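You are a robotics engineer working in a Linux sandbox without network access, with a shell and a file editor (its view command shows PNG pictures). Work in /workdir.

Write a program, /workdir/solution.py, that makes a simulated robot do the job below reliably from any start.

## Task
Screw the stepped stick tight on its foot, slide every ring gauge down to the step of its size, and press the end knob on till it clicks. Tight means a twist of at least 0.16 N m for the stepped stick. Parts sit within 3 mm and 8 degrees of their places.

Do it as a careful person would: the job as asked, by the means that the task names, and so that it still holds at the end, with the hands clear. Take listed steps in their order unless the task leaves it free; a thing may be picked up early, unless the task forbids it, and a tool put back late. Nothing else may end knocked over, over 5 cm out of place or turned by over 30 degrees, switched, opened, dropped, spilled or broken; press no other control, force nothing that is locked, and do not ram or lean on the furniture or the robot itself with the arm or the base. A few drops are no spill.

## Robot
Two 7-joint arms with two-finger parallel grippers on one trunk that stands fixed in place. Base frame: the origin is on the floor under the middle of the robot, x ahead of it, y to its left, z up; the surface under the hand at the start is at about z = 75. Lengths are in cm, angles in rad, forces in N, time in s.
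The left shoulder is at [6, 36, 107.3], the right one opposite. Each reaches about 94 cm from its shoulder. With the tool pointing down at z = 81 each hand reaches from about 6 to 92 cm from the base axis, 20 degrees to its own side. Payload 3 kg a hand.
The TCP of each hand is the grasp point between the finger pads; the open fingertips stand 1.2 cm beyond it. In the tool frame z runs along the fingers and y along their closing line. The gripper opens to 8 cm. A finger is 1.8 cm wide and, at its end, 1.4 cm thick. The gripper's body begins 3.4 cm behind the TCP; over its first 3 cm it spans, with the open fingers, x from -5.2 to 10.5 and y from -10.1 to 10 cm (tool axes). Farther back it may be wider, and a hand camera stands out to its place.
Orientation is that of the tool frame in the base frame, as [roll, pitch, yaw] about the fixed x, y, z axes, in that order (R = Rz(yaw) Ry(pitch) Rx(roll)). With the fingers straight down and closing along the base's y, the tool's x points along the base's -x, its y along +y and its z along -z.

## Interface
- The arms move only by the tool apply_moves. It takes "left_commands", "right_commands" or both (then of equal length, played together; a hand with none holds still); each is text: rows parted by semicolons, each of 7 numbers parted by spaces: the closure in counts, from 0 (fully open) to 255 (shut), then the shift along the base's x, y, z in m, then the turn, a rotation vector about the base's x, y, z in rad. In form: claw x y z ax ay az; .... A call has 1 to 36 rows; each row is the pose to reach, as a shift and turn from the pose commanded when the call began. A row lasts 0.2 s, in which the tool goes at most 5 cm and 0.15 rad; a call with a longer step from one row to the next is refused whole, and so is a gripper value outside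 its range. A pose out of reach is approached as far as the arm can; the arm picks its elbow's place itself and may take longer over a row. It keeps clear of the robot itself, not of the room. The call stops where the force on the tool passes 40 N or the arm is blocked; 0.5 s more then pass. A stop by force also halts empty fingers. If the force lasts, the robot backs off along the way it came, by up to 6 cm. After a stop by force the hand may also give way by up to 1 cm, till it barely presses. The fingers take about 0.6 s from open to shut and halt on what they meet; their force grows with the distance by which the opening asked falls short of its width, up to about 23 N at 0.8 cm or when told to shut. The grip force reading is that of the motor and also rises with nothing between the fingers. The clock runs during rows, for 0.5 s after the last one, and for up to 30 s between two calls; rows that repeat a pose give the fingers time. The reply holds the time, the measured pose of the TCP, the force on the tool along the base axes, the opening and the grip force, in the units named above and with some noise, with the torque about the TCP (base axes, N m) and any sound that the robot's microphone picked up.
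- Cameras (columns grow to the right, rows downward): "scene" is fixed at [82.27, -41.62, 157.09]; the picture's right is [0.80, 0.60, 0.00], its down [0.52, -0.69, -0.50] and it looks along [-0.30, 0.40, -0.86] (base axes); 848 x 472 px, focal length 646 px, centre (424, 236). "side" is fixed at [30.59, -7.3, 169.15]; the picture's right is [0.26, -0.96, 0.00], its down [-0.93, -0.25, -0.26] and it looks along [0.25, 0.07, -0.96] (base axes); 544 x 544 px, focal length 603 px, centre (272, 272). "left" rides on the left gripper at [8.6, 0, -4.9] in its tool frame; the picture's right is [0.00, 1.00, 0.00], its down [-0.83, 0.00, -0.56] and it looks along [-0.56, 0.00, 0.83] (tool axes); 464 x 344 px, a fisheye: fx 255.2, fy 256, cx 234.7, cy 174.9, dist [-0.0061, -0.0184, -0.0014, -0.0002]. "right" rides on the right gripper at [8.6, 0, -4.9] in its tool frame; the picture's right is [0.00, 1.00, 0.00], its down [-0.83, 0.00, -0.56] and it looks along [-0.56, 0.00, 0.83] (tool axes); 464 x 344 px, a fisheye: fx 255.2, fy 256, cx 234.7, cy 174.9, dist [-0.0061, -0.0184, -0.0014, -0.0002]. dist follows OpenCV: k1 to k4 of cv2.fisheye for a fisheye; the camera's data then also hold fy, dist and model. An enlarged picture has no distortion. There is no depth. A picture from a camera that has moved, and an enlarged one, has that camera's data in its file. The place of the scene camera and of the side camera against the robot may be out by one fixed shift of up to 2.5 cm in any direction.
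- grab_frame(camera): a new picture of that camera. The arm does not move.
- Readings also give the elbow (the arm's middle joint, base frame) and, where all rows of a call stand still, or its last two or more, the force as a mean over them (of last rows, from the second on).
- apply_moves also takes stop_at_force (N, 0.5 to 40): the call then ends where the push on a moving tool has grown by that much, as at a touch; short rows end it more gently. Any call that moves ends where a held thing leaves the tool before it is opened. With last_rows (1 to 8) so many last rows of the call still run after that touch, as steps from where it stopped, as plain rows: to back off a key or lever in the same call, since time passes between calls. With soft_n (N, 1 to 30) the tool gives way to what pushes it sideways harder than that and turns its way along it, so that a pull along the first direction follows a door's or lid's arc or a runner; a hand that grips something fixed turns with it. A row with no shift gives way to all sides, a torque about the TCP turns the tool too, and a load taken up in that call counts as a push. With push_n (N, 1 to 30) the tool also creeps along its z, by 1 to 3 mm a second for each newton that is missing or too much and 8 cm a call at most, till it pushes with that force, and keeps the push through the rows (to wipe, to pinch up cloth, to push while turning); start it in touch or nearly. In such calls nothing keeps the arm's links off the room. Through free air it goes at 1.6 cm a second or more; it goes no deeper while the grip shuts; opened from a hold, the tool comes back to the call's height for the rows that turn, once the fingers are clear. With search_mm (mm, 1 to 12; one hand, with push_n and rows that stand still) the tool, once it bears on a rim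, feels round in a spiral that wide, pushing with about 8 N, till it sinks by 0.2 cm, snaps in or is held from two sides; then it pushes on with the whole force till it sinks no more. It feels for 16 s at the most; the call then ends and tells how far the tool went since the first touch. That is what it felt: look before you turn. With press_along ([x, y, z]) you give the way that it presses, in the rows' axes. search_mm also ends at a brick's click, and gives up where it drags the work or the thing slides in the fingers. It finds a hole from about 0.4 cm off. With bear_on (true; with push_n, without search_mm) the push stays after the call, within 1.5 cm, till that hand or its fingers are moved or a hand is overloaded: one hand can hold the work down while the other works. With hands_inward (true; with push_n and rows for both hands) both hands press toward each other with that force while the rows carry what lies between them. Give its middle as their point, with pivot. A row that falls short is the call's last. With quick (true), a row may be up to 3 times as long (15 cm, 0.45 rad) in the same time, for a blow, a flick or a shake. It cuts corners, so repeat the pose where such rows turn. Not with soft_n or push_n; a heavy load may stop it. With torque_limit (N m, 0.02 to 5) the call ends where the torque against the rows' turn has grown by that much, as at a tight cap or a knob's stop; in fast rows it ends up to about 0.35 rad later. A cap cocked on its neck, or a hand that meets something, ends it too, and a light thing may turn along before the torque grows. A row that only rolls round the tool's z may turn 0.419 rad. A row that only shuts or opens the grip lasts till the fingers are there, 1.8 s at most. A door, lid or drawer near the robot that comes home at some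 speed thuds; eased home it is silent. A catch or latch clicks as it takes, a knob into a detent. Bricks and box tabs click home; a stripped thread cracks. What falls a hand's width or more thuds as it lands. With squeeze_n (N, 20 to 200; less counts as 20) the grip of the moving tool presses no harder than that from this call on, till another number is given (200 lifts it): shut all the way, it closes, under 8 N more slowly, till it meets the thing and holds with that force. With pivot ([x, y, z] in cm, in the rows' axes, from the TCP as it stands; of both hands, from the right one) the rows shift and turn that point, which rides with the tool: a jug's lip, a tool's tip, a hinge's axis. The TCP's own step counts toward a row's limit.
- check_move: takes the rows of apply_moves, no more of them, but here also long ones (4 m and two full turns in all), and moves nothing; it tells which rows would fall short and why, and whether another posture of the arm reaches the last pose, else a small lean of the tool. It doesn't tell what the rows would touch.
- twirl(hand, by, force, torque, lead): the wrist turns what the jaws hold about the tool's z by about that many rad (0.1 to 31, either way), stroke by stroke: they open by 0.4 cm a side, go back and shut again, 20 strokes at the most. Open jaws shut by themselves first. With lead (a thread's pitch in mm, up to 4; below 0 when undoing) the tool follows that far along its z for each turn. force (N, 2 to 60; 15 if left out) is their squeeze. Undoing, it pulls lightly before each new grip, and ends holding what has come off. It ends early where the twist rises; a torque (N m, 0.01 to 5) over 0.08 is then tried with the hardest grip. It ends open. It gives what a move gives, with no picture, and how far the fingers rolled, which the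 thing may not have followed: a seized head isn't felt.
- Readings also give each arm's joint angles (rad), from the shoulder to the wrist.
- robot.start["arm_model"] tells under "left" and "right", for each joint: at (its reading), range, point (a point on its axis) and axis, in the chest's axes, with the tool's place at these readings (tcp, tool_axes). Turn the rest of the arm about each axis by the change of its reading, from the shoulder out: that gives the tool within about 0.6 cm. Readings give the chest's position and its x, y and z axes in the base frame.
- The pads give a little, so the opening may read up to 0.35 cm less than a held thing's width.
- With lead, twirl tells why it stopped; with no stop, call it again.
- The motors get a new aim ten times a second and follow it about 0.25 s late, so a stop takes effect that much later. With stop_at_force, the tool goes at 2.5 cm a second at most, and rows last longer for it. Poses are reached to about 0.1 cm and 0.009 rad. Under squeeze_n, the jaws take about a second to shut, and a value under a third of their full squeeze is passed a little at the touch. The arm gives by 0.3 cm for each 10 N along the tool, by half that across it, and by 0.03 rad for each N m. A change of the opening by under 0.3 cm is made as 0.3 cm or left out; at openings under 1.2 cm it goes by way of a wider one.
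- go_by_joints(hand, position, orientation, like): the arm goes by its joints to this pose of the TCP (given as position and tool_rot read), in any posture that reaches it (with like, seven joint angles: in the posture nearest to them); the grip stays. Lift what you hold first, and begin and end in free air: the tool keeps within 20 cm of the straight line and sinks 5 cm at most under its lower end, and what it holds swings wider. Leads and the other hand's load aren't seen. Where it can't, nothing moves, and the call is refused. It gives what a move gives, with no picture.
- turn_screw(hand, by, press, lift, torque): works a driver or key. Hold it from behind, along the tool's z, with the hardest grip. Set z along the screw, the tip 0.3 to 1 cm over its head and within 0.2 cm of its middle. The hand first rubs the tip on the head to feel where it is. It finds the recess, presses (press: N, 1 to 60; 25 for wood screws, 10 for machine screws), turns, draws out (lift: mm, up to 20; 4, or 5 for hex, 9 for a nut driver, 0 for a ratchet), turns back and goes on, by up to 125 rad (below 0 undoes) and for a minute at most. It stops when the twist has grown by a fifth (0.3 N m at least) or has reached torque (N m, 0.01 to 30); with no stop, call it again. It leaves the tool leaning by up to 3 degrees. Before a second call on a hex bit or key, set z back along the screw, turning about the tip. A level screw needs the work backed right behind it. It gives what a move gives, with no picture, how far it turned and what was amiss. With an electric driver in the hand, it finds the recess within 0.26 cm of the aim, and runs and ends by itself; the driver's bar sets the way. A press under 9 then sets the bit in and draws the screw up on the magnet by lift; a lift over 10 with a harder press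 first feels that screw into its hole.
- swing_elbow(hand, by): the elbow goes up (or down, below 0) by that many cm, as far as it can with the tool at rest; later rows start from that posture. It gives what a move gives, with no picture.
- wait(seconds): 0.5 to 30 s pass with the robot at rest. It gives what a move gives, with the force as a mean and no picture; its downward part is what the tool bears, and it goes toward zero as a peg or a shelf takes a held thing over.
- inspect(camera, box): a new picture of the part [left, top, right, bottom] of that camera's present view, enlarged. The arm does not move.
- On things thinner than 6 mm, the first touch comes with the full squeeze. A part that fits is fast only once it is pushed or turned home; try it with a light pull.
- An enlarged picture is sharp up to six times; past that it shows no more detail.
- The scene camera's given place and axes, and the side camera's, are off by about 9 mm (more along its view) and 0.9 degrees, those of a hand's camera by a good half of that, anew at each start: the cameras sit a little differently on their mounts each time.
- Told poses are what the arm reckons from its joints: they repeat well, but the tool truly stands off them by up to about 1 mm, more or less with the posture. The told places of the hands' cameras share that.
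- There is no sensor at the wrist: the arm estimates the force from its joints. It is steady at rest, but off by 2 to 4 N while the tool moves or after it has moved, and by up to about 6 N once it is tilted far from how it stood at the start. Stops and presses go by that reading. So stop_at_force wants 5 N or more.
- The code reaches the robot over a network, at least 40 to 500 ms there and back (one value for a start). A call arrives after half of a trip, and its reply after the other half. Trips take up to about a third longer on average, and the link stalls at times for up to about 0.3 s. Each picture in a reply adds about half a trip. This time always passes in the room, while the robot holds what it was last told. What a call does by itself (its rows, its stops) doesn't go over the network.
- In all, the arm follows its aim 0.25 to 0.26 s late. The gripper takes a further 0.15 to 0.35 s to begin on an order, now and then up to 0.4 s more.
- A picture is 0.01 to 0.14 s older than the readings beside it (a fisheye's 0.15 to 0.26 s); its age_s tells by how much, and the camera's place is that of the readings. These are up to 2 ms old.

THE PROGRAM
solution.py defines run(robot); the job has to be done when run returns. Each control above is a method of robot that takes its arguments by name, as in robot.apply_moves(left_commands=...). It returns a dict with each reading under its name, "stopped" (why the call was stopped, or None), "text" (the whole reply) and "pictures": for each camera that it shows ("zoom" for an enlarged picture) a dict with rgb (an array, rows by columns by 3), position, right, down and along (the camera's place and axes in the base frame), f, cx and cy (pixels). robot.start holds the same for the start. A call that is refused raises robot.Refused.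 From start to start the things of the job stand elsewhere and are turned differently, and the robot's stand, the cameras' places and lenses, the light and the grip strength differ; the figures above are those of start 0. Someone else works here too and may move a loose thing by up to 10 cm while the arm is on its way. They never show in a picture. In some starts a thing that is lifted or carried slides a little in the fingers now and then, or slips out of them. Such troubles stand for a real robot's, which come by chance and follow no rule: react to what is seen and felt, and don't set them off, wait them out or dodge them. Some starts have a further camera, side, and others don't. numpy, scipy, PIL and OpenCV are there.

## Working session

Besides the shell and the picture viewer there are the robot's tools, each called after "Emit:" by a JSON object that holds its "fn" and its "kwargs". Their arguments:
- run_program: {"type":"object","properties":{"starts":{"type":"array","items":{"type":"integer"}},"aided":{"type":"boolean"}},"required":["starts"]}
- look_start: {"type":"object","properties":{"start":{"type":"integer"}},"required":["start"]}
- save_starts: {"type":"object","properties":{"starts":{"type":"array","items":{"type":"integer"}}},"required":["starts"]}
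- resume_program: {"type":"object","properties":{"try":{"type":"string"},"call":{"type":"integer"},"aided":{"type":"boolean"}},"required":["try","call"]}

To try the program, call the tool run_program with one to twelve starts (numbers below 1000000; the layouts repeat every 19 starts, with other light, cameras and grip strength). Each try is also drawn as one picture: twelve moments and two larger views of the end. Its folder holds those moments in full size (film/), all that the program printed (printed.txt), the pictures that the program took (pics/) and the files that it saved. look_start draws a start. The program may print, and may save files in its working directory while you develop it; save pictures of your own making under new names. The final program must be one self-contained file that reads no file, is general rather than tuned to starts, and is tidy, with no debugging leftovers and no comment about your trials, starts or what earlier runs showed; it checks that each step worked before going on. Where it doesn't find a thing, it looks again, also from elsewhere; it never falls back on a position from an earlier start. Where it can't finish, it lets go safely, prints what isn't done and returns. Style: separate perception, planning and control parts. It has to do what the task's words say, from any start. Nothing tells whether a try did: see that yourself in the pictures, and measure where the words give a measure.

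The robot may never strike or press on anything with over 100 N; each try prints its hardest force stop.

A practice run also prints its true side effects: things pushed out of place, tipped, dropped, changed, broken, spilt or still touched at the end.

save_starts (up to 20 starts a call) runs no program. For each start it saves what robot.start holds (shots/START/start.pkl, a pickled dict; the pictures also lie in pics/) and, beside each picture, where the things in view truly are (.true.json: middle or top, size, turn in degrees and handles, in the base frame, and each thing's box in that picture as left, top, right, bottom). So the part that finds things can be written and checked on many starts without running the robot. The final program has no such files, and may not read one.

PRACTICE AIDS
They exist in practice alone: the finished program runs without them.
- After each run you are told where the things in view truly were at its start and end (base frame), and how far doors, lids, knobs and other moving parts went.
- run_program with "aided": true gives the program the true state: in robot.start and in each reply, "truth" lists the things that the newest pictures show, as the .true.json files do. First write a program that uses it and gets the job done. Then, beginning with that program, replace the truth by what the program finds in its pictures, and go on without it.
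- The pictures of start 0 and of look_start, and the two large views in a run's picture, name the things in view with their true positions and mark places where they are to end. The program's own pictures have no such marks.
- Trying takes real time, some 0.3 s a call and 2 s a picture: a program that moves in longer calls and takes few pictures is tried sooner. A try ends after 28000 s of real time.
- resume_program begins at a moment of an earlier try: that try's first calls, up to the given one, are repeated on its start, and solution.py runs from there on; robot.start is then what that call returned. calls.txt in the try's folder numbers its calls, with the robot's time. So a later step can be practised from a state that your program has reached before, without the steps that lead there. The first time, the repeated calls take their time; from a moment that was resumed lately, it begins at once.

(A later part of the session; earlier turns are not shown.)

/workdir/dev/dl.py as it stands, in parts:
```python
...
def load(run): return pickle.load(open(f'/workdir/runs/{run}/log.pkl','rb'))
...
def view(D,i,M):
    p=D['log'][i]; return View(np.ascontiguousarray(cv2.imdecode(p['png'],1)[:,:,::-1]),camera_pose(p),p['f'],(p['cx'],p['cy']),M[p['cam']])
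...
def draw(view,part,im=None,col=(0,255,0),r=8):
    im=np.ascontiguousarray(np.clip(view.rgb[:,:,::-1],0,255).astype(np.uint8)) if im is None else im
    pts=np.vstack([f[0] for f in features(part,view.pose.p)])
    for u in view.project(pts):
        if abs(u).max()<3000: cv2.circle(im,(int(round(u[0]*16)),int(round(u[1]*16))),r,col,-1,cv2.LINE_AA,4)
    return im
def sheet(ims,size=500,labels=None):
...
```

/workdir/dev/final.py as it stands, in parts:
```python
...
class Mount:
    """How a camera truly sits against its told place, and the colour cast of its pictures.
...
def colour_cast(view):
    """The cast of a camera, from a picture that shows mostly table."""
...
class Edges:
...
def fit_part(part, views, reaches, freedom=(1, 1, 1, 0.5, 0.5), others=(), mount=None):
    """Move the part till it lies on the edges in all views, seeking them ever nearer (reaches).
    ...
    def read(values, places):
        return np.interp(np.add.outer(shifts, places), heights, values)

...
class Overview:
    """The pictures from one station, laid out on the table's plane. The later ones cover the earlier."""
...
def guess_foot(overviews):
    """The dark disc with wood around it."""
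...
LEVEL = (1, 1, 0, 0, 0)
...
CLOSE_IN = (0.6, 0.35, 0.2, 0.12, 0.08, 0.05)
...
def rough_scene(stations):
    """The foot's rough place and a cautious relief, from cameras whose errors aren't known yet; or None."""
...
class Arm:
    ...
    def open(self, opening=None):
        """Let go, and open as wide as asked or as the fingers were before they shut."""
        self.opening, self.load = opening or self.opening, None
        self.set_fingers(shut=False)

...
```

```bash
cd /workdir/dev; cat p5_fit.py p6_scene.py p6_relief.py
```

```text
# ======================================================================================================
# Perception: fitting a part to the edges in pictures
# ======================================================================================================

@dataclass
class Edges:
    """Points of a part (in its own frame) with the picture's edges found for them."""
    view: View
    local: np.ndarray
    pixels: np.ndarray
    normals: np.ndarray
    scale: float
    sought: int

    def misses(self, frame, camera):
        """How far each point lies from its edge, in cm at the part."""
        shown = self.view.project(frame.to_world(self.local), camera)
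        return np.sum((shown - self.pixels) * self.normals, axis=1) / self.scale


def step_strength(view, shape, lines):
    """Along rows of pixels, but for three at each end: how much a place is like an edge, and its contrast."""
    colour = sample(smooth(view), lines)
    contrast = np.linalg.norm(colour[:, 4:-2] - colour[:, 2:-4], axis=-1)
    return contrast / (contrast + np.minimum(25, 0.25 * colour[:, 3:-3].max(axis=-1))), contrast


def outline_strength(view, shape, lines):
    """The same for an edge beyond which the picture looks less like the part."""
    (strength, contrast), like = step_strength(view, shape, lines), sample(looks_like(view, shape), lines)
    return strength * np.clip(like[:, :-6] + like[:, 1:-5] - like[:, 5:-1] - like[:, 6:], 0, None) / 2, contrast


def shaded_rim_strength(view, shape, lines):
    """The same for a rim of a ring's face that is turned from the light, and may be darker than its sides."""
    strength, contrast = step_strength(view, shape, lines)
    return strength * sample(has_tint_of(view, shape), lines[:, :-6]) / 2, contrast


def groove_strength(view, shape, lines):
    """The same for a thin line, dark or bright, within the part."""
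    light = np.log(sample(lightness(view), lines) + 0.05)
    before, after = light[:, :-6], light[:, 6:]
    line = np.clip(np.abs(light[:, 3:-3] - (before + after) / 2) - np.abs(after - before) / 2, 0, None)
    return line * sample(looks_dark(view), lines[:, 3:-3]), line


def features(part, eye):
    """What is to be sought of a part: points, the direction across the line at each, and how to tell that line."""
    shape = part.shape
    if shape is STICK and not part.lies:
        # Upright, its sides mirror the table; only the collar's top and the chamfers stand out.
        rims = [(low, wide) for low, _, wide, narrow in shape.slabs if narrow < wide]
        yield *part.visible_rims(eye, rims), outline_strength
    elif shape.bore:
        face = shape.length if (eye - part.middle) @ part.axis > 0 else 0.0
        points, outward = part.silhouette(eye)
        far = np.abs((points - part.at(face)) @ part.axis) > 0.01
        yield points[far], outward[far], outline_strength
        yield (*part.visible_rims(eye, [(face, shape.radius), (face, shape.bore)]),
               shaded_rim_strength if abs(part.axis[2]) < 0.4 else outline_strength)
    else:
        yield *part.silhouette(eye), outline_strength
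    if shape is KNOB:
        yield *part.visible_rims(eye, [(KNOB_GROOVE, KNOB.radius)], spacing=0.07), groove_strength


def find_edges(view, part, feature, reach, others):
    """Seek a feature in the picture within reach of each place where it is expected and no other part hides it."""
    camera, scale = view.pose, view.scale_at(part.middle)
    points, outward, strength = feature
    pixels = view.project(points, camera)
    normals = unit(view.project(points + 0.02 * outward, camera) - pixels)
    keep = view.inside(pixels, 4)
    for other in others:
        keep &= ~other.hit_by(points, unit(camera.p - points))
    points, pixels, normals = points[keep], pixels[keep], normals[keep]
    if len(points) < 8:
        return None
    span = int(np.ceil(max(2.0, reach * scale)))
    offsets = np.arange(-span - 3, span + 4)
    score, contrast = strength(view, part.shape, pixels[:, None] + offsets[:, None] * normals[:, None])
    score = score * np.exp(-0.5 * (offsets[3:-3] / span) ** 2)
    best, rows = score.argmax(axis=1), np.arange(len(points))
    found = score[rows, best] > 0.04
    padded = np.pad(contrast, ((0, 0), (2, 2)))
    best = best + 1 + np.argmax([padded[rows, best + k] for k in (1, 2, 3)], axis=0)
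    before, peak, after = (padded[rows, best + k] for k in (-1, 0, 1))
    fine = np.clip((after - before) / (2 * np.maximum(2 * peak - before - after, 1e-6)), -1, 1)
    pixels = pixels + (best - 2 - span + fine)[:, None] * normals
    return Edges(view, part.frame.to_local(points[found]), pixels[found], normals[found], scale, len(points))


def fit_part(part, views, reaches, freedom=(1, 1, 1, 0.5, 0.5), others=(), mount=None):
    """Move the part till it lies on the edges in all views, seeking them ever nearer (reaches).

    freedom is how far each of its three shifts and two leans may be off (0: not at all). With a mount, the
    camera's error is fitted along. Gives the part, and the share of its expected edges that were met."""
    first, share = part, 0.0
    spread = np.concatenate([freedom, [0.5, 0.5, 1.0] + [0.012] * 3 if mount else np.zeros(6)])
    free = np.flatnonzero(spread)
    for reach in reaches:
        edges = [e for view in views for feature in features(part, view.pose.p)
                 if (e := find_edges(view, part, feature, reach, others))]
        if sum(len(e.pixels) for e in edges) < 10:
            return part, 0.0
        frame, middle, sideways = part.frame, part.middle, np.array(across(part.axis))
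        so_far = np.concatenate([middle - first.middle, sideways @ (part.axis - first.axis),
                                 mount.error if mount else np.zeros(6)])

        def misses(change):
            lean = turn(np.cross(part.axis, change[3:5] @ sideways))
            moved = Pose(middle + change[:3] + lean @ (frame.p - middle), lean @ frame.R)
            return np.concatenate([e.misses(moved, e.view.mount.correct(e.view.told, change[5:])) for e in edges])

        miss = misses(np.zeros(11))
        J = np.array([(misses(np.eye(11)[k] * 1e-4) - miss) / 1e-4 for k in free]).T
        grain = np.concatenate([np.full(len(e.pixels), max(0.012, 0.7 / e.scale)) for e in edges])
        step = np.zeros(len(free))
        for width in (1.0, 0.5, 0.3, 0.2, 0.2):
            noise = np.maximum(grain, reach * width)
            weight = 0.1 / (1 + ((miss + J @ step) / noise) ** 2) ** 2 / noise ** 2
            step = -np.linalg.solve(J.T @ (J * weight[:, None]) + np.diag(spread[free] ** -2.0),
                                    J.T @ (weight * miss) + so_far[free] / spread[free] ** 2)
        change = np.zeros(11)
        change[free] = step
        part = part.moved(change[:5])
        if mount:
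            mount.error = mount.error + change[5:]
        share = np.sum(np.abs(miss + J @ step) < np.clip(2 * grain, 0.04, 0.1)) / sum(e.sought for e in edges)
    return part, float(share)


def marks_along(stick, view, heights):
    """At each height of a lying stick: how much it shows a line right across, a printed number, and metal."""
    toward = unit(np.cross(stick.axis, np.cross(view.pose.p - stick.middle, stick.axis)))
    front = turn(np.outer(np.linspace(-1.1, 1.1, 31), stick.axis)) @ toward
    radii = np.interp(heights, *STICK.profile.T)
    pixels = view.project(stick.at(heights[:, None, None]) + radii[:, None, None] * front)
    light = np.log(sample(lightness(view), pixels) + 0.05)
    line = np.quantile(np.abs(light - ndimage.median_filter(light, (9, 1))), 0.45, axis=1)
    dark = np.sort(ndimage.grey_closing(light, (15, 1)) - light, axis=1)
    marks = (ndimage.gaussian_filter1d(ramp(line, 0, 0.1), 1.0),
             ndimage.uniform_filter1d(ramp(dark[:, -8:].mean(axis=1) - dark[:, 12], 0, 0.25), 9),
             sample(looks_metal(view), pixels[:, 7:-7]).mean(axis=1))
    return np.where(view.inside(pixels).all(axis=1), marks, np.nan)


def slide_to_shoulders(stick, views, reach):
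    """Move a lying stick along its axis till its shoulders and the numbers under them lie where the views show them.

    Gives the stick, and how plainly these and both ends show there (0 to 1)."""
    heights, shifts = np.arange(-4.0, STICK.length + 4.0, 0.04), np.arange(-reach, reach, 0.04)
    shoulders = COLLAR + STEP * np.arange(1, STEP_COUNT + 1)

    def read(values, places):
        return np.interp(np.add.outer(shifts, places), heights, values)

    steps, ends = [], []
    for view in views:
        line, number, metal = marks_along(stick, view, heights)
        steps.append(read(line, shoulders - 0.05) + read(number, shoulders - 0.36) - read(number, shoulders - 1.1))
        ends += [read(metal, [0.3, 0.8]) - read(metal, [-0.6, -1.1]),
                 read(metal, [13.2, 13.6]) - read(metal, [14.4, 14.9])]
    steps, ends = (np.ma.masked_invalid(np.hstack(rows)).mean(axis=1).filled(0) for rows in (steps, ends))
    score = np.clip(0.1 + 0.7 * steps, 0.05, None) * np.clip(0.3 + ends, 0.1, 1.0)
    return replace(stick, origin=stick.at(shifts[score.argmax()])), float(score.max())

# ======================================================================================================
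# Perception: the whole scene, and checks on the stand
# ======================================================================================================

@dataclass
class Scene:
    """What is where: the foot, the fixed ground, the loose parts by shape, and the parts on the stand."""
    foot: Part
    ground: Relief
    loose: dict
    stand: list

    def place_of(self, shape):
        return Part(shape, self.foot.at(BOSS_TOP + shape.seat), UP)

    def parts(self, *without):
        return [part for part in (self.foot, *self.stand, *self.loose.values()) if part.shape not in without]

    def relief(self, *without):
        return self.ground.with_parts([part for part in self.loose.values() if part.shape not in without],
                                      [part for part in self.stand if part.shape not in without])

    def over_seat(self, shape):
        """How far over its place a part is on the stand; infinite if it is not there."""
        return min((part.origin[2] - self.place_of(shape).origin[2] for part in self.stand if part.shape is shape),
                   default=np.inf)

    def off_foot(self, part):
        """How far a part's middle is from the foot's axis."""
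        return float(np.linalg.norm((part.middle - self.foot.origin)[:2]))


CLOSE_IN = (0.6, 0.35, 0.2, 0.12, 0.08, 0.05)


def least_share(shape):
    """How well a part must fit its pictures to count as found."""
    return 0.33 if shape.bore else 0.27


def read_scene(stations, foot, stand):
    """The scene from the pictures of each station, given the foot and what is on it."""
    overviews = [Overview(views) for views, _ in stations]
    views = [view for pictures in stations for view in itertools.chain(*pictures)]
    ground = Relief(board_heights(overviews)).with_parts([foot])
    loose = {}
    for shape in LOOSE[len(stand):]:
        roughs = [rough for overview in overviews for rough in guess(overview, shape, foot)]
        part, share = locate(roughs, views, ground, [foot, *stand, *loose.values()])
        if share > least_share(shape):
            loose[shape] = part
    clutter = clutter_heights(overviews, [foot, *stand, *loose.values()])
    return Scene(foot, Relief(np.maximum(ground.heights, clutter)), loose, stand)


def rough_scene(stations):
    """The foot's rough place and a cautious relief, from cameras whose errors aren't known yet; or None."""
    overviews = [Overview(views) for views, _ in stations]
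    foot = guess_foot(overviews)
    if foot is None:
        return None
    roughs = [rough for overview in overviews for shape in LOOSE for rough in guess(overview, shape, foot)[:1]]
    return Scene(foot, Relief(np.maximum(clutter_heights(overviews, [foot, *roughs]), 3.5)), {}, [])


def find_again(part, view, others):
    """A loose part fitted to a close view, and how well it fits. It may lie otherwise than was thought."""
    def fitted(way):
        return settle(grounded(way), [view], others, (1, 1, 0.05, 0.3, 0.1) if way.tilt else LEVEL)

    if part.shape is STICK:
        return settle_stick(part, [view], others) if part.lies else fitted(part)
    fits = [fitted(part)]
    if part.shape is KNOB or fits[0][1] < 0.7:
        fits += [fitted(resting_at(underside(part), way)) for way in other_ways_to_lie(part)]
    seen, share = max(fits, key=lambda fit: fit[1] + 0.05 * (fit[0].axis @ part.axis > 0.9))
    return grounded(seen), share


def needs_second_look(part, share, ground):
    """Whether one view leaves it in doubt how a ring lies: how high it is, and which way it leans."""
    flat = part.tilt < 0.05 and abs(part.origin[2] - flat_on(ground, part).origin[2]) < 0.15
    return part.shape.bore > 0 and not (flat and share > 0.6)


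def find_in_hand(part, views, closing):
    """A held part fitted to views from that hand's camera, and how well it fits.

    It may have slid between the pads, or swung about their closing line."""
    grip, lean, fits = np.mean(part.shape.grip), 0.1 if part.shape is KNOB else 0.3, []
    for swing in (0.0, 0.1, -0.1, 0.2, -0.2, 0.3, -0.3, 0.42, -0.42):
        axis = turn(swing * closing) @ part.axis
        fits += [fit_part(Part(part.shape, part.at(grip) - (grip + slide) * axis, axis), views, CLOSE_IN,
                          (0.5, 0.5, 0.5, lean, lean)) for slide in (0.0, 0.4)]
        if best_of(fits)[1] > 0.58:
            break
    return best_of(fits)


def axis_as_seen(top, views, others):
    """How far sideways the foot or the mounted stick shows from where it is known to be."""
    seen, share = fit_part(top, views, CLOSE_IN[2:], (0.15, 0.15, 0, 0, 0), others)
    shift = seen.origin - top.origin
    return shift if share > 0.15 and np.linalg.norm(shift) < 0.35 else np.zeros(3)


def stick_on_foot(view, scene):
    """How far over its place a side view shows the stick standing on the foot; or None."""
    place = scene.place_of(STICK)
    stick, share = best_of(fit_part(rough, [view], CLOSE_IN[1:4], (0, 0, 0.4, 0.05, 0.05))
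                           for rough in (place, replace(place, origin=place.at(0.5))))
    return stick.origin[2] - place.origin[2] if share > least_share(STICK) else None


def facing(part, view, angles):
    """Level directions at these angles from the one that leads from an upright part to the camera."""
    return turn(np.outer(angles, UP)) @ unit((view.pose.p - part.origin) * (1, 1, 0))


def find_on_stick(view, shape, stick):
    """A ring or the knob fitted to a side view of the upright stick that it may be on, and how well it fits."""
    heights = np.arange(shape.seat - 0.8, STICK.length + 1.0, 0.05)
    skin = stick.at(heights[:, None, None]) + shape.radius * facing(stick, view, np.linspace(-0.9, 0.9, 13))
    like = looks_dark(view) if shape is KNOB else has_tint_of(view, shape)
    lower_edge = np.concatenate([np.full(6, -0.5 / 6), np.full(14, 1 / 14)])
    score = np.correlate(sample(like, view.project(skin)).mean(axis=1), lower_edge)
    rough, lean = Part(shape, stick.at(heights[score.argmax() + 6]), UP), 0.1 if shape.bore else 0.0
    if score.max() < 0.3:
        return rough, 0.0
    return fit_part(rough, [view], CLOSE_IN[1:5], (0.05, 0.05, 0.4, lean, lean), [stick])


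def ink_on_stick(view, stick):
    """The printed numbers on the side of the upright stick that faces the camera, unrolled."""
    heights = COLLAR + np.add.outer(STEP * np.arange(3), np.arange(0.2, STEP - 0.15, 0.03))
    radii = np.interp(heights, *STICK.profile.T)[..., None, None]
    pixels = view.project(stick.at(heights[..., None, None]) + radii * facing(stick, view, np.linspace(-1.1, 1.1, 90)))
    light = np.log(sample(lightness(view), pixels) + 0.05)
    ink = np.clip(ndimage.grey_closing(light, (1, 13, 13)) - light - 0.15, 0, 0.5) * view.inside(pixels)
    return ndimage.gaussian_filter(ink, (0, 3, 2))


def has_turned(before, after, stick):
    """Whether the numbers on the stick have moved between two views from about the same place."""
    def pattern(ink, shift=(0, 0)):
        ink = np.roll(ink, shift, axis=(1, 2))[:, 4:-4, 4:-4]
        return unit((ink - ink.mean(axis=2, keepdims=True)).ravel())

    first, second = pattern(ink_on_stick(before, stick)), ink_on_stick(after, stick)
    return max(first @ pattern(second, shift) for shift in itertools.product(range(-4, 5), repeat=2)) < 0.7

# ======================================================================================================
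# Perception: how high things stand on the table
# ======================================================================================================

class Relief:
    """How high things reach above the table, cell by cell. The stand's upright parts keep their exact shape."""

    grid = Grid(5)
    WALL = 150.0

    def __init__(self, heights, stand=()):
        self.heights, self.stand, self.widened = heights, stand, {}

    def cells_of(self, points):
        cells = np.clip(np.rint(self.grid.pixel_of(points)).astype(int), 0, np.array(self.grid.shape[::-1]) - 1)
        return cells[..., 1], cells[..., 0]

    def with_parts(self, parts, stand=()):
        heights = self.heights.copy()
        for part in parts:
            points = part.frame.to_world(part.shape.surface)
            np.maximum.at(heights, self.cells_of(points), points[:, 2] - TABLE)
        return Relief(heights, stand)

    def within(self, margin):
        """For each cell the greatest height within a margin of it."""
        if margin not in self.widened:
            self.widened[margin] = cv2.dilate(self.heights, self.grid.disc(margin))
        return self.widened[margin]

    def top_under(self, points, margin, off_stand=None):
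        """The z of the highest thing within a margin of each point; the stand may have a margin of its own."""
        top = TABLE + self.within(margin)[self.cells_of(points)]
        if self.stand:
            distance = np.linalg.norm((points - self.stand[0].origin)[..., :2], axis=-1) - (off_stand or margin)
            for part in self.stand:
                near = distance < part.shape.radius
                top[near] = np.maximum(top[near], part.origin[2] + part.shape.height_at(distance[near]))
        return top

    def lowest(self, places, rotations, cloud, margin, off_stand=None):
        """For N tool poses the lowest z of the TCP at which a cloud of points (tool frame) clears everything."""
        offsets = cloud.astype(np.float32) @ np.swapaxes(rotations, -1, -2).astype(np.float32)
        points = offsets + np.asarray(places, np.float32)[..., None, :]
        return np.max(self.top_under(points, margin, off_stand) - offsets[..., 2], axis=-1)


def unseen_relief(half_width):
    """What may be there before the first look: things higher than a leaflet, between two walls."""
    beside = np.abs(Relief.grid.points()[..., 1]) > half_width
    return Relief(np.where(beside, Relief.WALL, LEAFLET_TOP + 6).astype(np.float32))


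def outside_board(points, sides):
    """How far points (in a board's own frame) lie outside its outline."""
    return np.max(np.abs(points[..., :2]) - np.array(sides) / 2, axis=-1)


def board_heights(overviews):
    """The heights of the boards, which are found as rectangles of lighter wood."""
    grid = Relief.grid
    tops = grid.points(BOARD_TOP)
    light = np.min([sample(np.where(looks_wooden(o) > 0.5, np.clip(lightness(o), 0.8, 2.0), 9).astype(np.float32),
                           o.pixel_of(tops)) for o in overviews], axis=0)
    light = np.log(np.where(light > 2.0, 1.0, light))
    around = grid.point_at(np.moveaxis(np.mgrid[-65:66, -65:66][::-1], 0, -1)) - grid.point_at([0, 0])
    heights = np.zeros(grid.shape, np.float32)
    for sides, peg_top, pegs in BOARDS:
        finds = []
        for angle in np.radians(np.arange(0, 90 if sides[0] == sides[1] else 180, 1.5)):
            outside = outside_board(around @ turn(angle * UP), sides)
            edge = -np.clip(outside / 0.15, -1, 1) * (np.abs(outside) < 0.8)
            edge = np.where(edge > 0, edge / edge[edge > 0].sum(), edge / -edge[edge < 0].sum())
            _, score, _, pixel = cv2.minMaxLoc(cv2.filter2D(light, -1, edge.astype(np.float32)))
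            finds.append((Pose(grid.point_at(pixel), turn(angle * UP)), score))
        pose, score = best_of(finds)
        if score > 0.2:
            local = pose.to_local(tops)[..., :2]
            board = outside_board(local, sides) < 0.05
            on_peg = np.linalg.norm(local[board][:, None] - pegs, axis=-1).min(axis=1) < PEG_RADIUS + 0.05
            heights[board], light[board] = np.where(on_peg, peg_top, BOARD_TOP), 0.0
    return heights


def free_of_clutter(overview, parts):
    """Where the overview shows the table, a board or one of the parts."""
    grid, known = overview.grid, np.zeros(overview.grid.shape, np.uint8)
    for part in parts:
        pixels = overview.pixel_of(part.frame.to_world(part.shape.sparse_surface))
        cv2.fillConvexPoly(known, cv2.convexHull(np.rint(pixels).astype(np.int32)), 1)
    near_table = dilated(on_table(overview), grid.disc(0.3))
    free = near_table & ((looks_wooden(overview) > 0.5) | dilated(known, grid.disc(0.6)))
    return eroded(dilated(free, grid.disc(0.5)), grid.disc(0.5))


def clutter_heights(overviews, parts):
    """How high all else may be: up to where the table was seen through the air above it.

    Small things are not much higher than wide, and what hides all the table behind it leans back like a leaflet."""
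    grid = Relief.grid
    masks = [free_of_clutter(overview, parts).astype(np.float32) for overview in overviews]
    heights = np.full(grid.shape, LEAFLET_TOP, np.float32)
    for height in (20, 15, 12, 10, 8, 7, 6, 5, 4, 3, 2, 1, 0):
        points = grid.points(height)
        for overview, mask in zip(overviews, masks):
            pixels = overview.pixel_of(points)
            inside = np.all((pixels >= 0) & (pixels < mask.shape[::-1]), axis=-1)
            heights[inside & (sample(mask, pixels) > 0.5)] = height
    bare = heights == 0
    half_width = cv2.dilate(ndimage.distance_transform_edt(~bare).astype(np.float32), grid.disc(4)) / grid.scale
    behind = np.cumsum(bare[::-1], axis=0)[::-1] == 0
    leaning_back = 0.3 + LEAFLET_SLOPE * np.cumsum(behind, axis=0) / grid.scale
    leaning_back = cv2.dilate(leaning_back.astype(np.float32), np.ones((1, 2 * grid.scale + 1)))
    heights = np.minimum(heights, np.where(behind, leaning_back, 3.2 * half_width))
    heights[np.cumsum(bare, axis=0) == 0] = 0
    heights[:, bare.sum(axis=0) < 8 * grid.scale] = Relief.WALL
    return heights
```

```bash
cd /workdir/dev; sed -n 1,75p ../runs/049_start2108/trace.txt | cut -c1-260; cat dl.py | head -40; cat h7.py | head -40
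```

```text
    0 #0 survey 
   23 #27 take_posture left [ 0.67 -0.36 -0.34] -> [ 0.37 -0.34 -0.06] at [ 55.  22. 116.]
Setback: the right camera does not show the foot well.
   78 #78 recover 
   82 #81 survey 
  194 #180    calibrate [(array([ 0.3 , -0.19,  0.26, -0.01, -0.  , -0.  ]), array([ 0.03, -0.04,  0.  ])), (array([ 1.08, -0.4 ,  0.22,  0.01,  0.  , -0.  ]), array([-0.03,  0.04,  0.  ]))]
  194 #180    read_scene p89 foot [70.51 -8.56 75.  ] step [74.1 -7.8 77.2] 85; blue [ 52.8 -27.3  75.4] 0; oran [79.5  1.6 75.4] 0; gree [ 65.3 -16.9  76.4] 0; purp [59.1 -5.4 75.4] 0; yell [ 75.4 -32.   76.4] 0; red  [64.7 -0.4 75.4] 0; teal [ 72.8 -40.8  75
  194 #180 mount_stick 
  194 #180 put_aside end knob
  232 #184    find_again p90 end kn 0.41 moved[-0.16  0.02  0.  ] tilt 0.0 err[-0.2   0.03 -0.15] tilt 0/10
  239 #187    take right h-20 t-1 c0.3 w1.82 z77.21
  245 #191      down 2.02 of 2.00  F [ 0.1 -0.7  0.2] over -14.64
  248 #194    find_again p91 end kn 0.68 moved[ 0.19 -0.09  0.  ] tilt 0.0 err[ 0.05 -0.06  0.05] tilt 0/0
  248 #194 mount_stick 
  258 #198    find_again p92 steppe 0.68 moved[0.   0.09 0.02] tilt 85.0 err[ 0.04 -0.01  0.03] tilt 85/85
  265 #201    take right h-140 t85 c0.6 w1.08 z78.37
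  272 #205    find_in_hand p94 steppe 0.67 moved[ 0.61  0.5  -0.  ] tilt 4.6 err[ 0.01 -0.04  0.04] tilt 5/5
Setback: the right arm finds no way.
  273 #206 recover 
  279 #208      down 1.74 of 15.00 TOUCH F [ 1.4 -1.6 -1.7] over -1.41
  282 #210 survey 
  287 #214    stick_on_foot p95 None
  327 #264    read_scene p131 foot [70.51 -8.56 75.  ] step [80.5 -2.4 82. ] 0; blue [ 52.8 -27.3  75.4] 0; oran [79.6  1.6 75.4] 0; gree [ 65.3 -16.9  76.4] 0; purp [59.1 -5.4 75.4] 0; yell [ 75.5 -31.9  76.4] 0; red  [64.7 -0.4 75.4] 0; teal [ 72.8 -40.9  75
  327 #264 mount_stick 
  372 #272    find_again p132 steppe 0.58 moved[0.03 0.05 0.  ] tilt 0.0 err[ 0.   -0.05  0.05] tilt 0/0
  378 #275    take right h20 t12 c0.9 w1.10 z87.99
  384 #281    find_in_hand p134 steppe 0.65 moved[0.   0.   0.04] tilt 0.2 err[ 0.07 -0.03  0.06] tilt 0/0
  384 #281    axis_as_seen p134 [0.03 0.02 0.  ]
  389 #283      down 1.77 of 2.33 TOUCH F [-0.5 -1.9 -3. ] over 0.56
  390 #284 screw_stick 
  398 #288    stick_on_foot p135 0.5071190094690365
  404 #292      down 3.51 of 3.50  F [ 1.  -1.8 -0.1] 
  466 #293     twirl None ['fingers rolled: 16.825', 'strokes: 7']
  540 #294     twirl None ['fingers rolled: 13.387', 'strokes: 9']
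  548 #299    stick_on_foot p136 0.024222477716435264
  548 #299 tighten_collar 
  608 #325    has_turned p139 (np.False_, 0.9)
  608 #325 slide_on_ring blue ring gauge
  627 #333    find_again p140 blue r 0.80 moved[0.04 0.14 0.  ] tilt 0.0 err[-0.03 -0.08  0.05] tilt 0/0
  632 #336    take right h60 t38 c1.4 w2.88 z76.54
  647 #342    find_in_hand p141 blue r 0.77 moved[-0.01 -0.03 -0.07] tilt 1.1 err[-0.08 -0.05 -0.08] tilt 1/0
  647 #342    axis_as_seen p141 [-0.02  0.01  0.  ]
  656 #344      down 12.17 of 12.13  F [0.7 0.9 0.4] over 1.20
  664 #349    find_on_stick p142 blue r 0.83 over 0.00 err[ 0.04 -0.06 -0.05] tilt 1/0
  664 #349 slide_on_ring orange ring gauge
  669 #351 take_posture right [ 0.77 -0.42 -0.6 ] -> [ 0.16 -0.34 -0.05] at [ 50. -29. 111.]
  684 #358    find_again p143 orange 0.86 moved[-0.12  0.04  0.  ] tilt 0.0 err[-0.06  0.04  0.05] tilt 0/0
  689 #361    take left h-20 t38 c1.6 w2.62 z76.54
  695 #366    find_in_hand p144 orange 0.71 moved[-0.04 -0.03 -0.04] tilt 1.6 err[-0.04 -0.02 -0.06] tilt 2/0
  695 #366    axis_as_seen p144 [0.   0.04 0.  ]
  703 #368      down 11.57 of 11.59  F [ 1.2 -1.8  1.5] over 0.10
  713 #373    find_on_stick p145 orange 0.81 over -0.01 err[ 0.03 -0.06  0.04] tilt 2/1
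  713 #373 slide_on_ring green ring gauge
  730 #381    find_again p146 green  0.85 moved[-0.08  0.02  0.  ] tilt 0.0 err[-0.04 -0.03  0.05] tilt 0/0
  735 #384    take right h-20 t38 c1.4 w2.42 z77.56
  741 #389    find_in_hand p147 green  0.81 moved[-0.03 -0.07  0.05] tilt 0.7 err[-0.02 -0.06  0.06] tilt 1/0
  741 #389    axis_as_seen p147 [-0.02 -0.01  0.  ]
  748 #391      down 8.55 of 9.98 TOUCH F [ 1.1 -2.4  0.1] over 1.51
  757 #396    find_on_stick p148 green  0.81 over -0.01 err[ 0.02 -0.06  0.04] tilt 1/0
  757 #396 slide_on_ring purple ring gauge
  765 #400    find_again p149 purple 0.90 moved[-0.06  0.    0.  ] tilt 0.0 err[-0.06 -0.11  0.05] tilt 0/0
  771 #403    take right h-10 t38 c1.5 w2.25 z76.52
  777 #408    find_in_hand p150 purple 0.76 moved[-0.06 -0.08 -0.07] tilt 0.9 err[-0.06  0.   -0.06] tilt 1/0
  777 #408    axis_as_seen p150 [-0.01  0.03  0.  ]
  784 #410      down 7.79 of 8.36 TOUCH F [ 0.5 -1.1 -0.2] over 0.64
  793 #415    find_on_stick p151 purple 0.95 over -0.06 err[-0.01 -0.05 -0.01] tilt 3/1
  793 #415 slide_on_ring yellow ring gauge
  804 #420    find_again p152 yellow 0.94 moved[-0.06  0.03  0.  ] tilt 0.0 err[ 0.01 -0.03  0.05] tilt 0/0
  810 #423    take right h50 t38 c1.4 w2.05 z77.54
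  825 #429    find_in_hand p153 yellow 0.66 moved[ 0.06 -0.06  0.01] tilt 2.2 err[ 0.02 -0.06 -0.  ] tilt 2/0
  825 #429    axis_as_seen p153 [-0.03  0.02  0.  ]
  831 #431      down 6.67 of 6.76  F [ 0.5  0.4 -0.5] over 0.17
  840 #436    find_on_stick p154 yellow 0.85 over -0.03 err[ 0.01 -0.06  0.02] tilt 1/0
  840 #436 slide_on_ring red ring gauge
  854 #443    find_again p155 red ri 0.91 moved[-0.07  0.01  0.  ] tilt 0.0 err[0.03 0.   0.05] tilt 0/0
import os; os.environ['OMP_NUM_THREADS']=os.environ['OPENBLAS_NUM_THREADS']='1'
import pickle,glob,sys,time
exec(''.join(open('/workdir/dev/'+f).read() for f in sorted(glob.glob('p[0-8]_*.py',root_dir='/workdir/dev'))))
np.set_printoptions(precision=2,suppress=True,linewidth=220); cv2.setNumThreads(1)
SH={s.name:s for s in [FOOT,*LOOSE]}
def load(run): return pickle.load(open(f'/workdir/runs/{run}/log.pkl','rb'))
def mounts(ev):
    M={}
    for h,(e,o,c) in ev[4].items(): M[h]=Mount(); M[h].error,M[h].offset,M[h].cast=e,o,c
    return M
def view(D,i,M):
    p=D['log'][i]; return View(np.ascontiguousarray(cv2.imdecode(p['png'],1)[:,:,::-1]),camera_pose(p),p['f'],(p['cx'],p['cy']),M[p['cam']])
def parts(ev): return [Part(SH[n],o,a) for n,o,a in ev[3]]
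def truth(D,i): return {t['name']:t for t in D['log'][i]['truth'] or []}
def draw(view,part,im=None,col=(0,255,0),r=8):
    im=np.ascontiguousarray(np.clip(view.rgb[:,:,::-1],0,255).astype(np.uint8)) if im is None else im
    pts=np.vstack([f[0] for f in features(part,view.pose.p)])
    for u in view.project(pts):
        if abs(u).max()<3000: cv2.circle(im,(int(round(u[0]*16)),int(round(u[1]*16))),r,col,-1,cv2.LINE_AA,4)
    return im
def sheet(ims,size=500,labels=None):
    out=[]
    for k,im in enumerate(ims):
        s=size/max(im.shape[:2]); im=cv2.resize(im,None,fx=s,fy=s,interpolation=cv2.INTER_AREA if s<1 else cv2.INTER_LINEAR)
        c=np.zeros((size,size,3),np.uint8); c[:im.shape[0],:im.shape[1]]=im
        if labels: cv2.putText(c,str(labels[k]),(4,14),0,0.5,(0,255,255),1)
        out.append(c)
    n=max(1,1500//size)
    while len(out)%n and len(out)>n: out.append(np.zeros_like(out[0]))
    cv2.imwrite('/workdir/tmp/sheet.png',np.vstack([np.hstack(out[k:k+n]) for k in range(0,len(out),n)]))
exec(open('dl.py').read())
for run in sorted(r for r in os.listdir('/workdir/runs') if r[:3]>=sys.argv[1] and os.path.exists(f'/workdir/runs/{r}/log.pkl')):
    C=[c for c in load(run)['calls'] if 't' in c[2]]; out=[]
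    for i,(n,k,r) in enumerate(C[1:-2],1):
        for h in('left','right'):
            c=k.get(h+'_commands',''); prev=C[i-1][2]
            if n=='apply_moves' and c.startswith('255') and 4.8<prev[h+'_width']<5.2 and prev[h+'_position'][2]<79.5 and r[h+'_width']<3.8:
                e,o=C[i+1][2],C[i+2][2]; F=np.array(e[h+'_force'])-o[h+'_force']
                out.append('z%.2f w%.2f>%.2f T%.2f F%.0f'%(r[h+'_position'][2],r[h+'_width'],e[h+'_width'],e[h+'_wrist_torque'][2]-o[h+'_wrist_torque'][2],np.linalg.norm(F)))
    print(run,' | '.join(out))
```

View /workdir/runs/049_start2108/film.png

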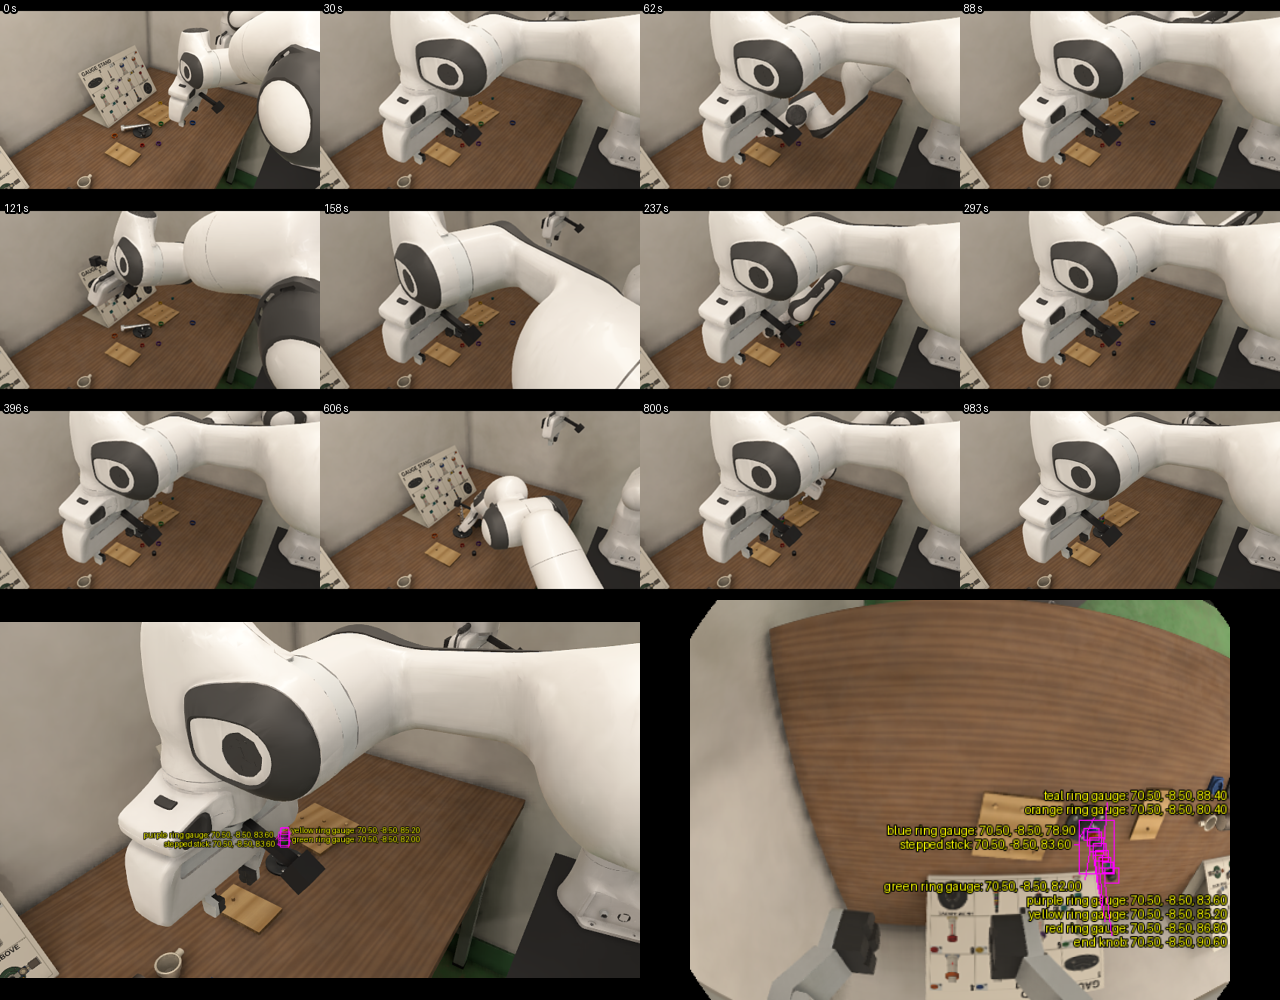

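```bash
cd /workdir/dev; sed -n 80,120p wrap.py; echo ------; cat g4.py; echo -----; cat h8.py; echo ----; cat h6.py
```

```text
    if STOP_ON_BLOCK:
        fin=Job.finish; Job.finish=lambda s: None if _sys.exc_info()[0] else fin(s)
    try: _run(R())
    except Exception: _tb.print_exc(file=_sys.stdout)
    finally:
        _pk.dump(dict(log=LOG,ev=EV,calls=CALLS,start={k:v for k,v in robot.start.items()}),open('log.pkl','wb'))
        E={h:np.array(v) for h,v in ELB.items()}
        say('END pics',len(LOG),'cpu %.0f'%_tm.process_time(),'elbow ymax %.0f ymin %.0f zmin %.0f'%(E['left'][:,1].max(),E['right'][:,1].min(),min(e[:,2].min() for e in E.values())))
------
exec(open('dl.py').read())
from multiprocessing import Pool
items=pickle.load(open('/workdir/tmp/again.pkl','rb'))
def mk(it):
    m=Mount(); m.error,m.offset,m.cast=it['mount']; p=it['p']
    return View(np.ascontiguousarray(cv2.imdecode(p['png'],1)[:,:,::-1]),camera_pose(p),p['f'],(p['cx'],p['cy']),m)
def fold(a): return min(a,180-a)
def one(k):
    it=items[k]; v=mk(it); n,o,a=it['part']; part=Part(SH[n],o,a); t=it['t']; t0=time.time()
    p,s=find_again(part,v,[])
    gone=np.linalg.norm(part.middle-t['centre'])>1.5
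    return k,gone,fold(t['tilt']),fold(np.degrees(p.tilt)),s,p.middle-t['centre'],time.time()-t0
if __name__=='__main__':
    sel=[k for k,it in enumerate(items) if fold(it['t']['tilt'])>8 or k%int(sys.argv[1])==0 or np.linalg.norm(it['part'][1]-it['t']['centre'])>2]
    R=Pool(2).map(one,sel)
    print('gone',[round(r[4],2) for r in R if r[1]])
    R=[r for r in R if not r[1]]
    for lo,hi in ((0,8),(8,65),(65,91)):
        Q=[r for r in R if lo<=r[2]<hi]; print(lo,hi,len(Q),'share',np.percentile([r[4] for r in Q],[0,10,50]),'err',np.percentile([np.linalg.norm(r[5]) for r in Q],[50,90,100]),'time',np.percentile([r[6] for r in Q],[50,100]))
        for r in Q:
            if abs(r[2]-r[3])>6 or np.linalg.norm(r[5])>0.3 or r[4]<0.45: print('    ',items[r[0]]['run'],items[r[0]]['i'],r[2],round(r[3]),'%.2f'%r[4],r[5])
-----
exec(open('dl.py').read())
D=load(sys.argv[1])
for i,p in enumerate(D['log']):
    if p['tag']=='calibrate': print(i,p['cam'],round(p['t']),np.round(p['position']),end='; ')
----
exec(open('h5.py').read().split('def one')[0])
def one(n):
    s=pickle.load(open(f'/workdir/shots/{n}/start.pkl','rb'))
    return '%s (%d) L%s R%s '%(n,n%19,np.round(s['left_position']),np.round(s['right_position']))+' '.join(first(s,hw) for hw in (53.5,52))
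if __name__=='__main__':
    for l in Pool(2).imap(one,[0]+sorted(n for n in map(int,os.listdir('/workdir/shots')) if n>1000)): print(l)
```

```bash
cd /workdir/dev; cat h5.py; cat > i1.py <<'E'
exec(open('dl.py').read())
D=load('049_start2108')
print([(i,p['tag'][:4],p['cam'][0]) for i,p in enumerate(D['log'][:92]) if i==0 or (p['tag'],p['cam'])!=(D['log'][i-1]['tag'],D['log'][i-1]['cam'])])
M={h:Mount() for h in('left','right')}
def stations(lo,hi):
    out=[]
    for _,g in itertools.groupby(range(lo,hi),key=lambda i:D['log'][i]['cam']):
        V=[view(D,i,M) for i in g]; V[0].mount.cast=colour_cast(V[0]); out.append((V[:5],V[5:]))
    return out
st=stations(0,36)
sc=rough_scene(st); print(sc.foot.origin,[guess_foot([Overview(s[0])]).origin for s in st])
V=[view(D,i,M) for i in range(36,42)]
for reaches in ((1.5,1.0,*CLOSE_IN[:5],0.08),(2.2,1.5,1.0,*CLOSE_IN[:5],0.08),(1.5,1.5,1.0,1.0,*CLOSE_IN[:5],0.08)):
    M['right'].error=np.zeros(6)
    f,s=fit_part(sc.foot,V,reaches,LEVEL,mount=M['right']); print(reaches,f.origin,s,M['right'].error)
M['right'].error=np.zeros(6)
sheet([draw(v,sc.foot,r=20) for v in V],400)
E
python3 i1.py
```

```text
exec(open('dl.py').read())
from multiprocessing import Pool
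def first(s,hw):
    class R: start=s
    out=[]
    for h in('left','right'):
        a=Arm(R,h); rel=unseen_relief(max(hw,abs(a.pose.p[1])+13-(53.5-hw))); cloud=hand_cloud(8.0); ok=''
        st=Pose(np.array([58.,a.side*19,115]),tool_axes(0.0,np.radians(24)))
        for goal in ([st,a.parking] if h=='left' else [a.parking,st]):
            for path in routes(a.pose,goal,rel,cloud):
                legs=plan_legs(a,rel,cloud,path,())
                if legs: break
            else: ok+='X'; break
            ok+='.' if len(legs)==1 else 's'
            q=a.joints
            for po,leg in legs:
                if po is not None: q=po
                if leg: q=a.kinematics.along(q,leg)[-1]
            a.readings=dict(a.readings); a.readings[h+'_joint angles']=q; a.readings[h+'_position']=goal.p; a.readings[h+'_tool_rot']=Rotation.from_matrix(goal.R).as_euler('xyz')
            rel=unseen_relief(hw)
        out.append(ok)
    return '/'.join(out)
def one(run):
    s=load(run)['start']
    return '%s L%s R%s '%(run[4:],np.round(s['left_position']),np.round(s['right_position']))+' '.join(first(s,hw) for hw in (53.5,52,50.5))
if __name__=='__main__':
    runs={int(r.split('start')[1])%19:r for r in sorted(os.listdir('/workdir/runs')) if r[:3]>='041'}
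    for l in Pool(2).imap(one,[runs[k] for k in sorted(runs)]): print(l)
[(0, 'phot', 'l'), (17, 'phot', 'r'), (36, 'cali', 'r'), (42, 'phot', 'r'), (62, 'phot', 'l'), (79, 'cali', 'l'), (84, 'cali', 'r'), (90, 'look', 'r')]
[69.57 -7.37 75.  ] [array([70.68, -8.71, 75.  ]), array([69.57, -7.37, 75.  ])]
(1.5, 1.0, 0.6, 0.35, 0.2, 0.12, 0.08, 0.08) [70.17 -7.77 75.  ] 0.3151750972762646 [ 0.2  -0.07  0.22  0.    0.    0.  ]
(2.2, 1.5, 1.0, 0.6, 0.35, 0.2, 0.12, 0.08, 0.08) [70.55 -8.59 75.  ] 0.8286479250334672 [ 1.04 -0.42  0.23  0.01  0.   -0.  ]
(1.5, 1.5, 1.0, 1.0, 0.6, 0.35, 0.2, 0.12, 0.08, 0.08) [70.55 -8.59 75.  ] 0.8286479250334672 [ 1.04 -0.42  0.23  0.01  0.   -0.  ]
```

```bash
cd /workdir/dev; cat > i2.py <<'E'
exec(open('dl.py').read())
from multiprocessing import Pool
def one(run):
    D=load(run); L=D['log']; M={h:Mount() for h in('left','right')}
    groups=[(k,list(g)) for k,g in itertools.groupby(range(len(L)),key=lambda i:(L[i]['tag'],L[i]['cam']))]
    if [k[0][:4] for k,_ in groups[:3]]!=['phot','phot','cali']: return run+' odd'
    st=[]
    for _,g in groups[:2]:
        V=[view(D,i,M) for i in g]; V[0].mount.cast=colour_cast(V[0]); st.append((V[:5],V[5:]))
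    sc=rough_scene(st); out=run+' '
    (tag,cam),g=groups[2]; V=[view(D,i,M) for i in g]
    for reaches in ((1.5,1.0,*CLOSE_IN[:5],0.08),(2.2,1.5,1.5,1.0,1.0,*CLOSE_IN[:5],0.08)):
        M[cam].error=np.zeros(6)
        f,s=fit_part(sc.foot,V,reaches,LEVEL,mount=M[cam]); out+=' %s %.2f'%((f.origin-sc.foot.origin)[:2],s)
    return out
if __name__=='__main__':
    runs=[r for r in sorted(os.listdir('/workdir/runs')) if r[:3]>='039' and os.path.exists(f'/workdir/runs/{r}/log.pkl')]
    for l in Pool(2).imap(one,runs): print(l,flush=True)
E
time python3 i2.py
```

```text
039_start57  [ 0.35 -0.1 ] 0.92 [ 0.35 -0.1 ] 0.92
039_start59  [-0.01 -0.16] 0.91 [-0.01 -0.16] 0.91
039_start60  [0.04 0.25] 0.88 [0.04 0.25] 0.88
039_start64  [ 0.04 -0.19] 0.96 [ 0.04 -0.19] 0.96
040_start58  [-0.19  0.96] 0.83 [-0.19  0.96] 0.83
040_start61  [0.33 0.02] 0.99 [0.33 0.02] 0.99
040_start62  [ 0.43 -0.13] 0.98 [ 0.43 -0.13] 0.98
040_start63  [0.4  0.56] 0.99 [0.4  0.56] 0.99
041_start190008  [ 0.6  -0.09] 0.98 [ 0.6  -0.09] 0.98
041_start380009  [-0.93  0.12] 0.91 [-0.93  0.12] 0.91
041_start570010  [-0.71 -0.54] 0.86 [-0.71 -0.54] 0.86
041_start760011  [-0.21  0.66] 0.97 [-0.21  0.66] 0.97
042_start190013  [0.06 0.71] 0.95 [0.06 0.71] 0.95
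042_start380014  [-0.2   0.37] 0.86 [-0.2   0.37] 0.86
042_start570015  [-0.12 -0.47] 0.96 [-0.12 -0.47] 0.95
042_start950012  [ 0.57 -1.37] 0.91 [ 0.57 -1.37] 0.91
043_start190016  [0.46 0.51] 0.89 [0.46 0.51] 0.89
043_start380009  [-1.06 -1.59] 0.91 [-1.06 -1.59] 0.91
043_start380017  [0.01 0.02] 0.98 [0.01 0.02] 0.98
043_start950012  [ 0.57 -1.36] 0.92 [ 0.57 -1.36] 0.92
044_start570000  [-0.07 -0.18] 0.91 [-0.07 -0.18] 0.91
044_start570001  [-0.45  0.88] 0.86 [-0.45  0.88] 0.86
044_start570002  [0.07 0.27] 0.90 [0.07 0.27] 0.90
044_start570003  [ 0.42 -0.36] 0.88 [ 0.42 -0.36] 0.88
045_start570004  [ 0.29 -0.94] 0.94 [ 0.29 -0.94] 0.94
045_start570005  [ 0.17 -0.48] 0.98 [ 0.17 -0.48] 0.98
045_start570006  [ 0.41 -0.08] 0.93 [ 0.41 -0.08] 0.93
045_start570007  [-0.23  1.26] 0.95 [-0.23  1.26] 0.95
046_start570008  [0.13 0.53] 0.95 [0.13 0.53] 0.94
046_start760005  [-0.67  0.51] 0.97 [-0.67  0.51] 0.97
046_start760006  [0.32 0.37] 0.99 [0.32 0.37] 0.99
046_start760010  [ 0.37 -0.34] 0.87 [ 0.37 -0.34] 0.87
047_start570011  [ 0.82 -0.09] 0.98 [ 0.82 -0.09] 0.98
047_start570013  [ 0.3  -0.11] 0.94 [ 0.3  -0.11] 0.94
047_start570014  [-0.17  0.44] 0.87 [-0.17  0.44] 0.87
047_start570018 odd
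049_start2108  [ 0.6 -0.4] 0.32 [ 0.99 -1.22] 0.83
049_start2200  [ 0.51 -0.94] 0.98 [ 0.51 -0.94] 0.98
049_start2276  [-0.17 -0.13] 0.98 [-0.17 -0.13] 0.98
049_start570018  [-0.62  0.87] 0.81 [-0.62  0.87] 0.80
real	1m9.414s
user	2m4.044s
sys	0m8.819s
```

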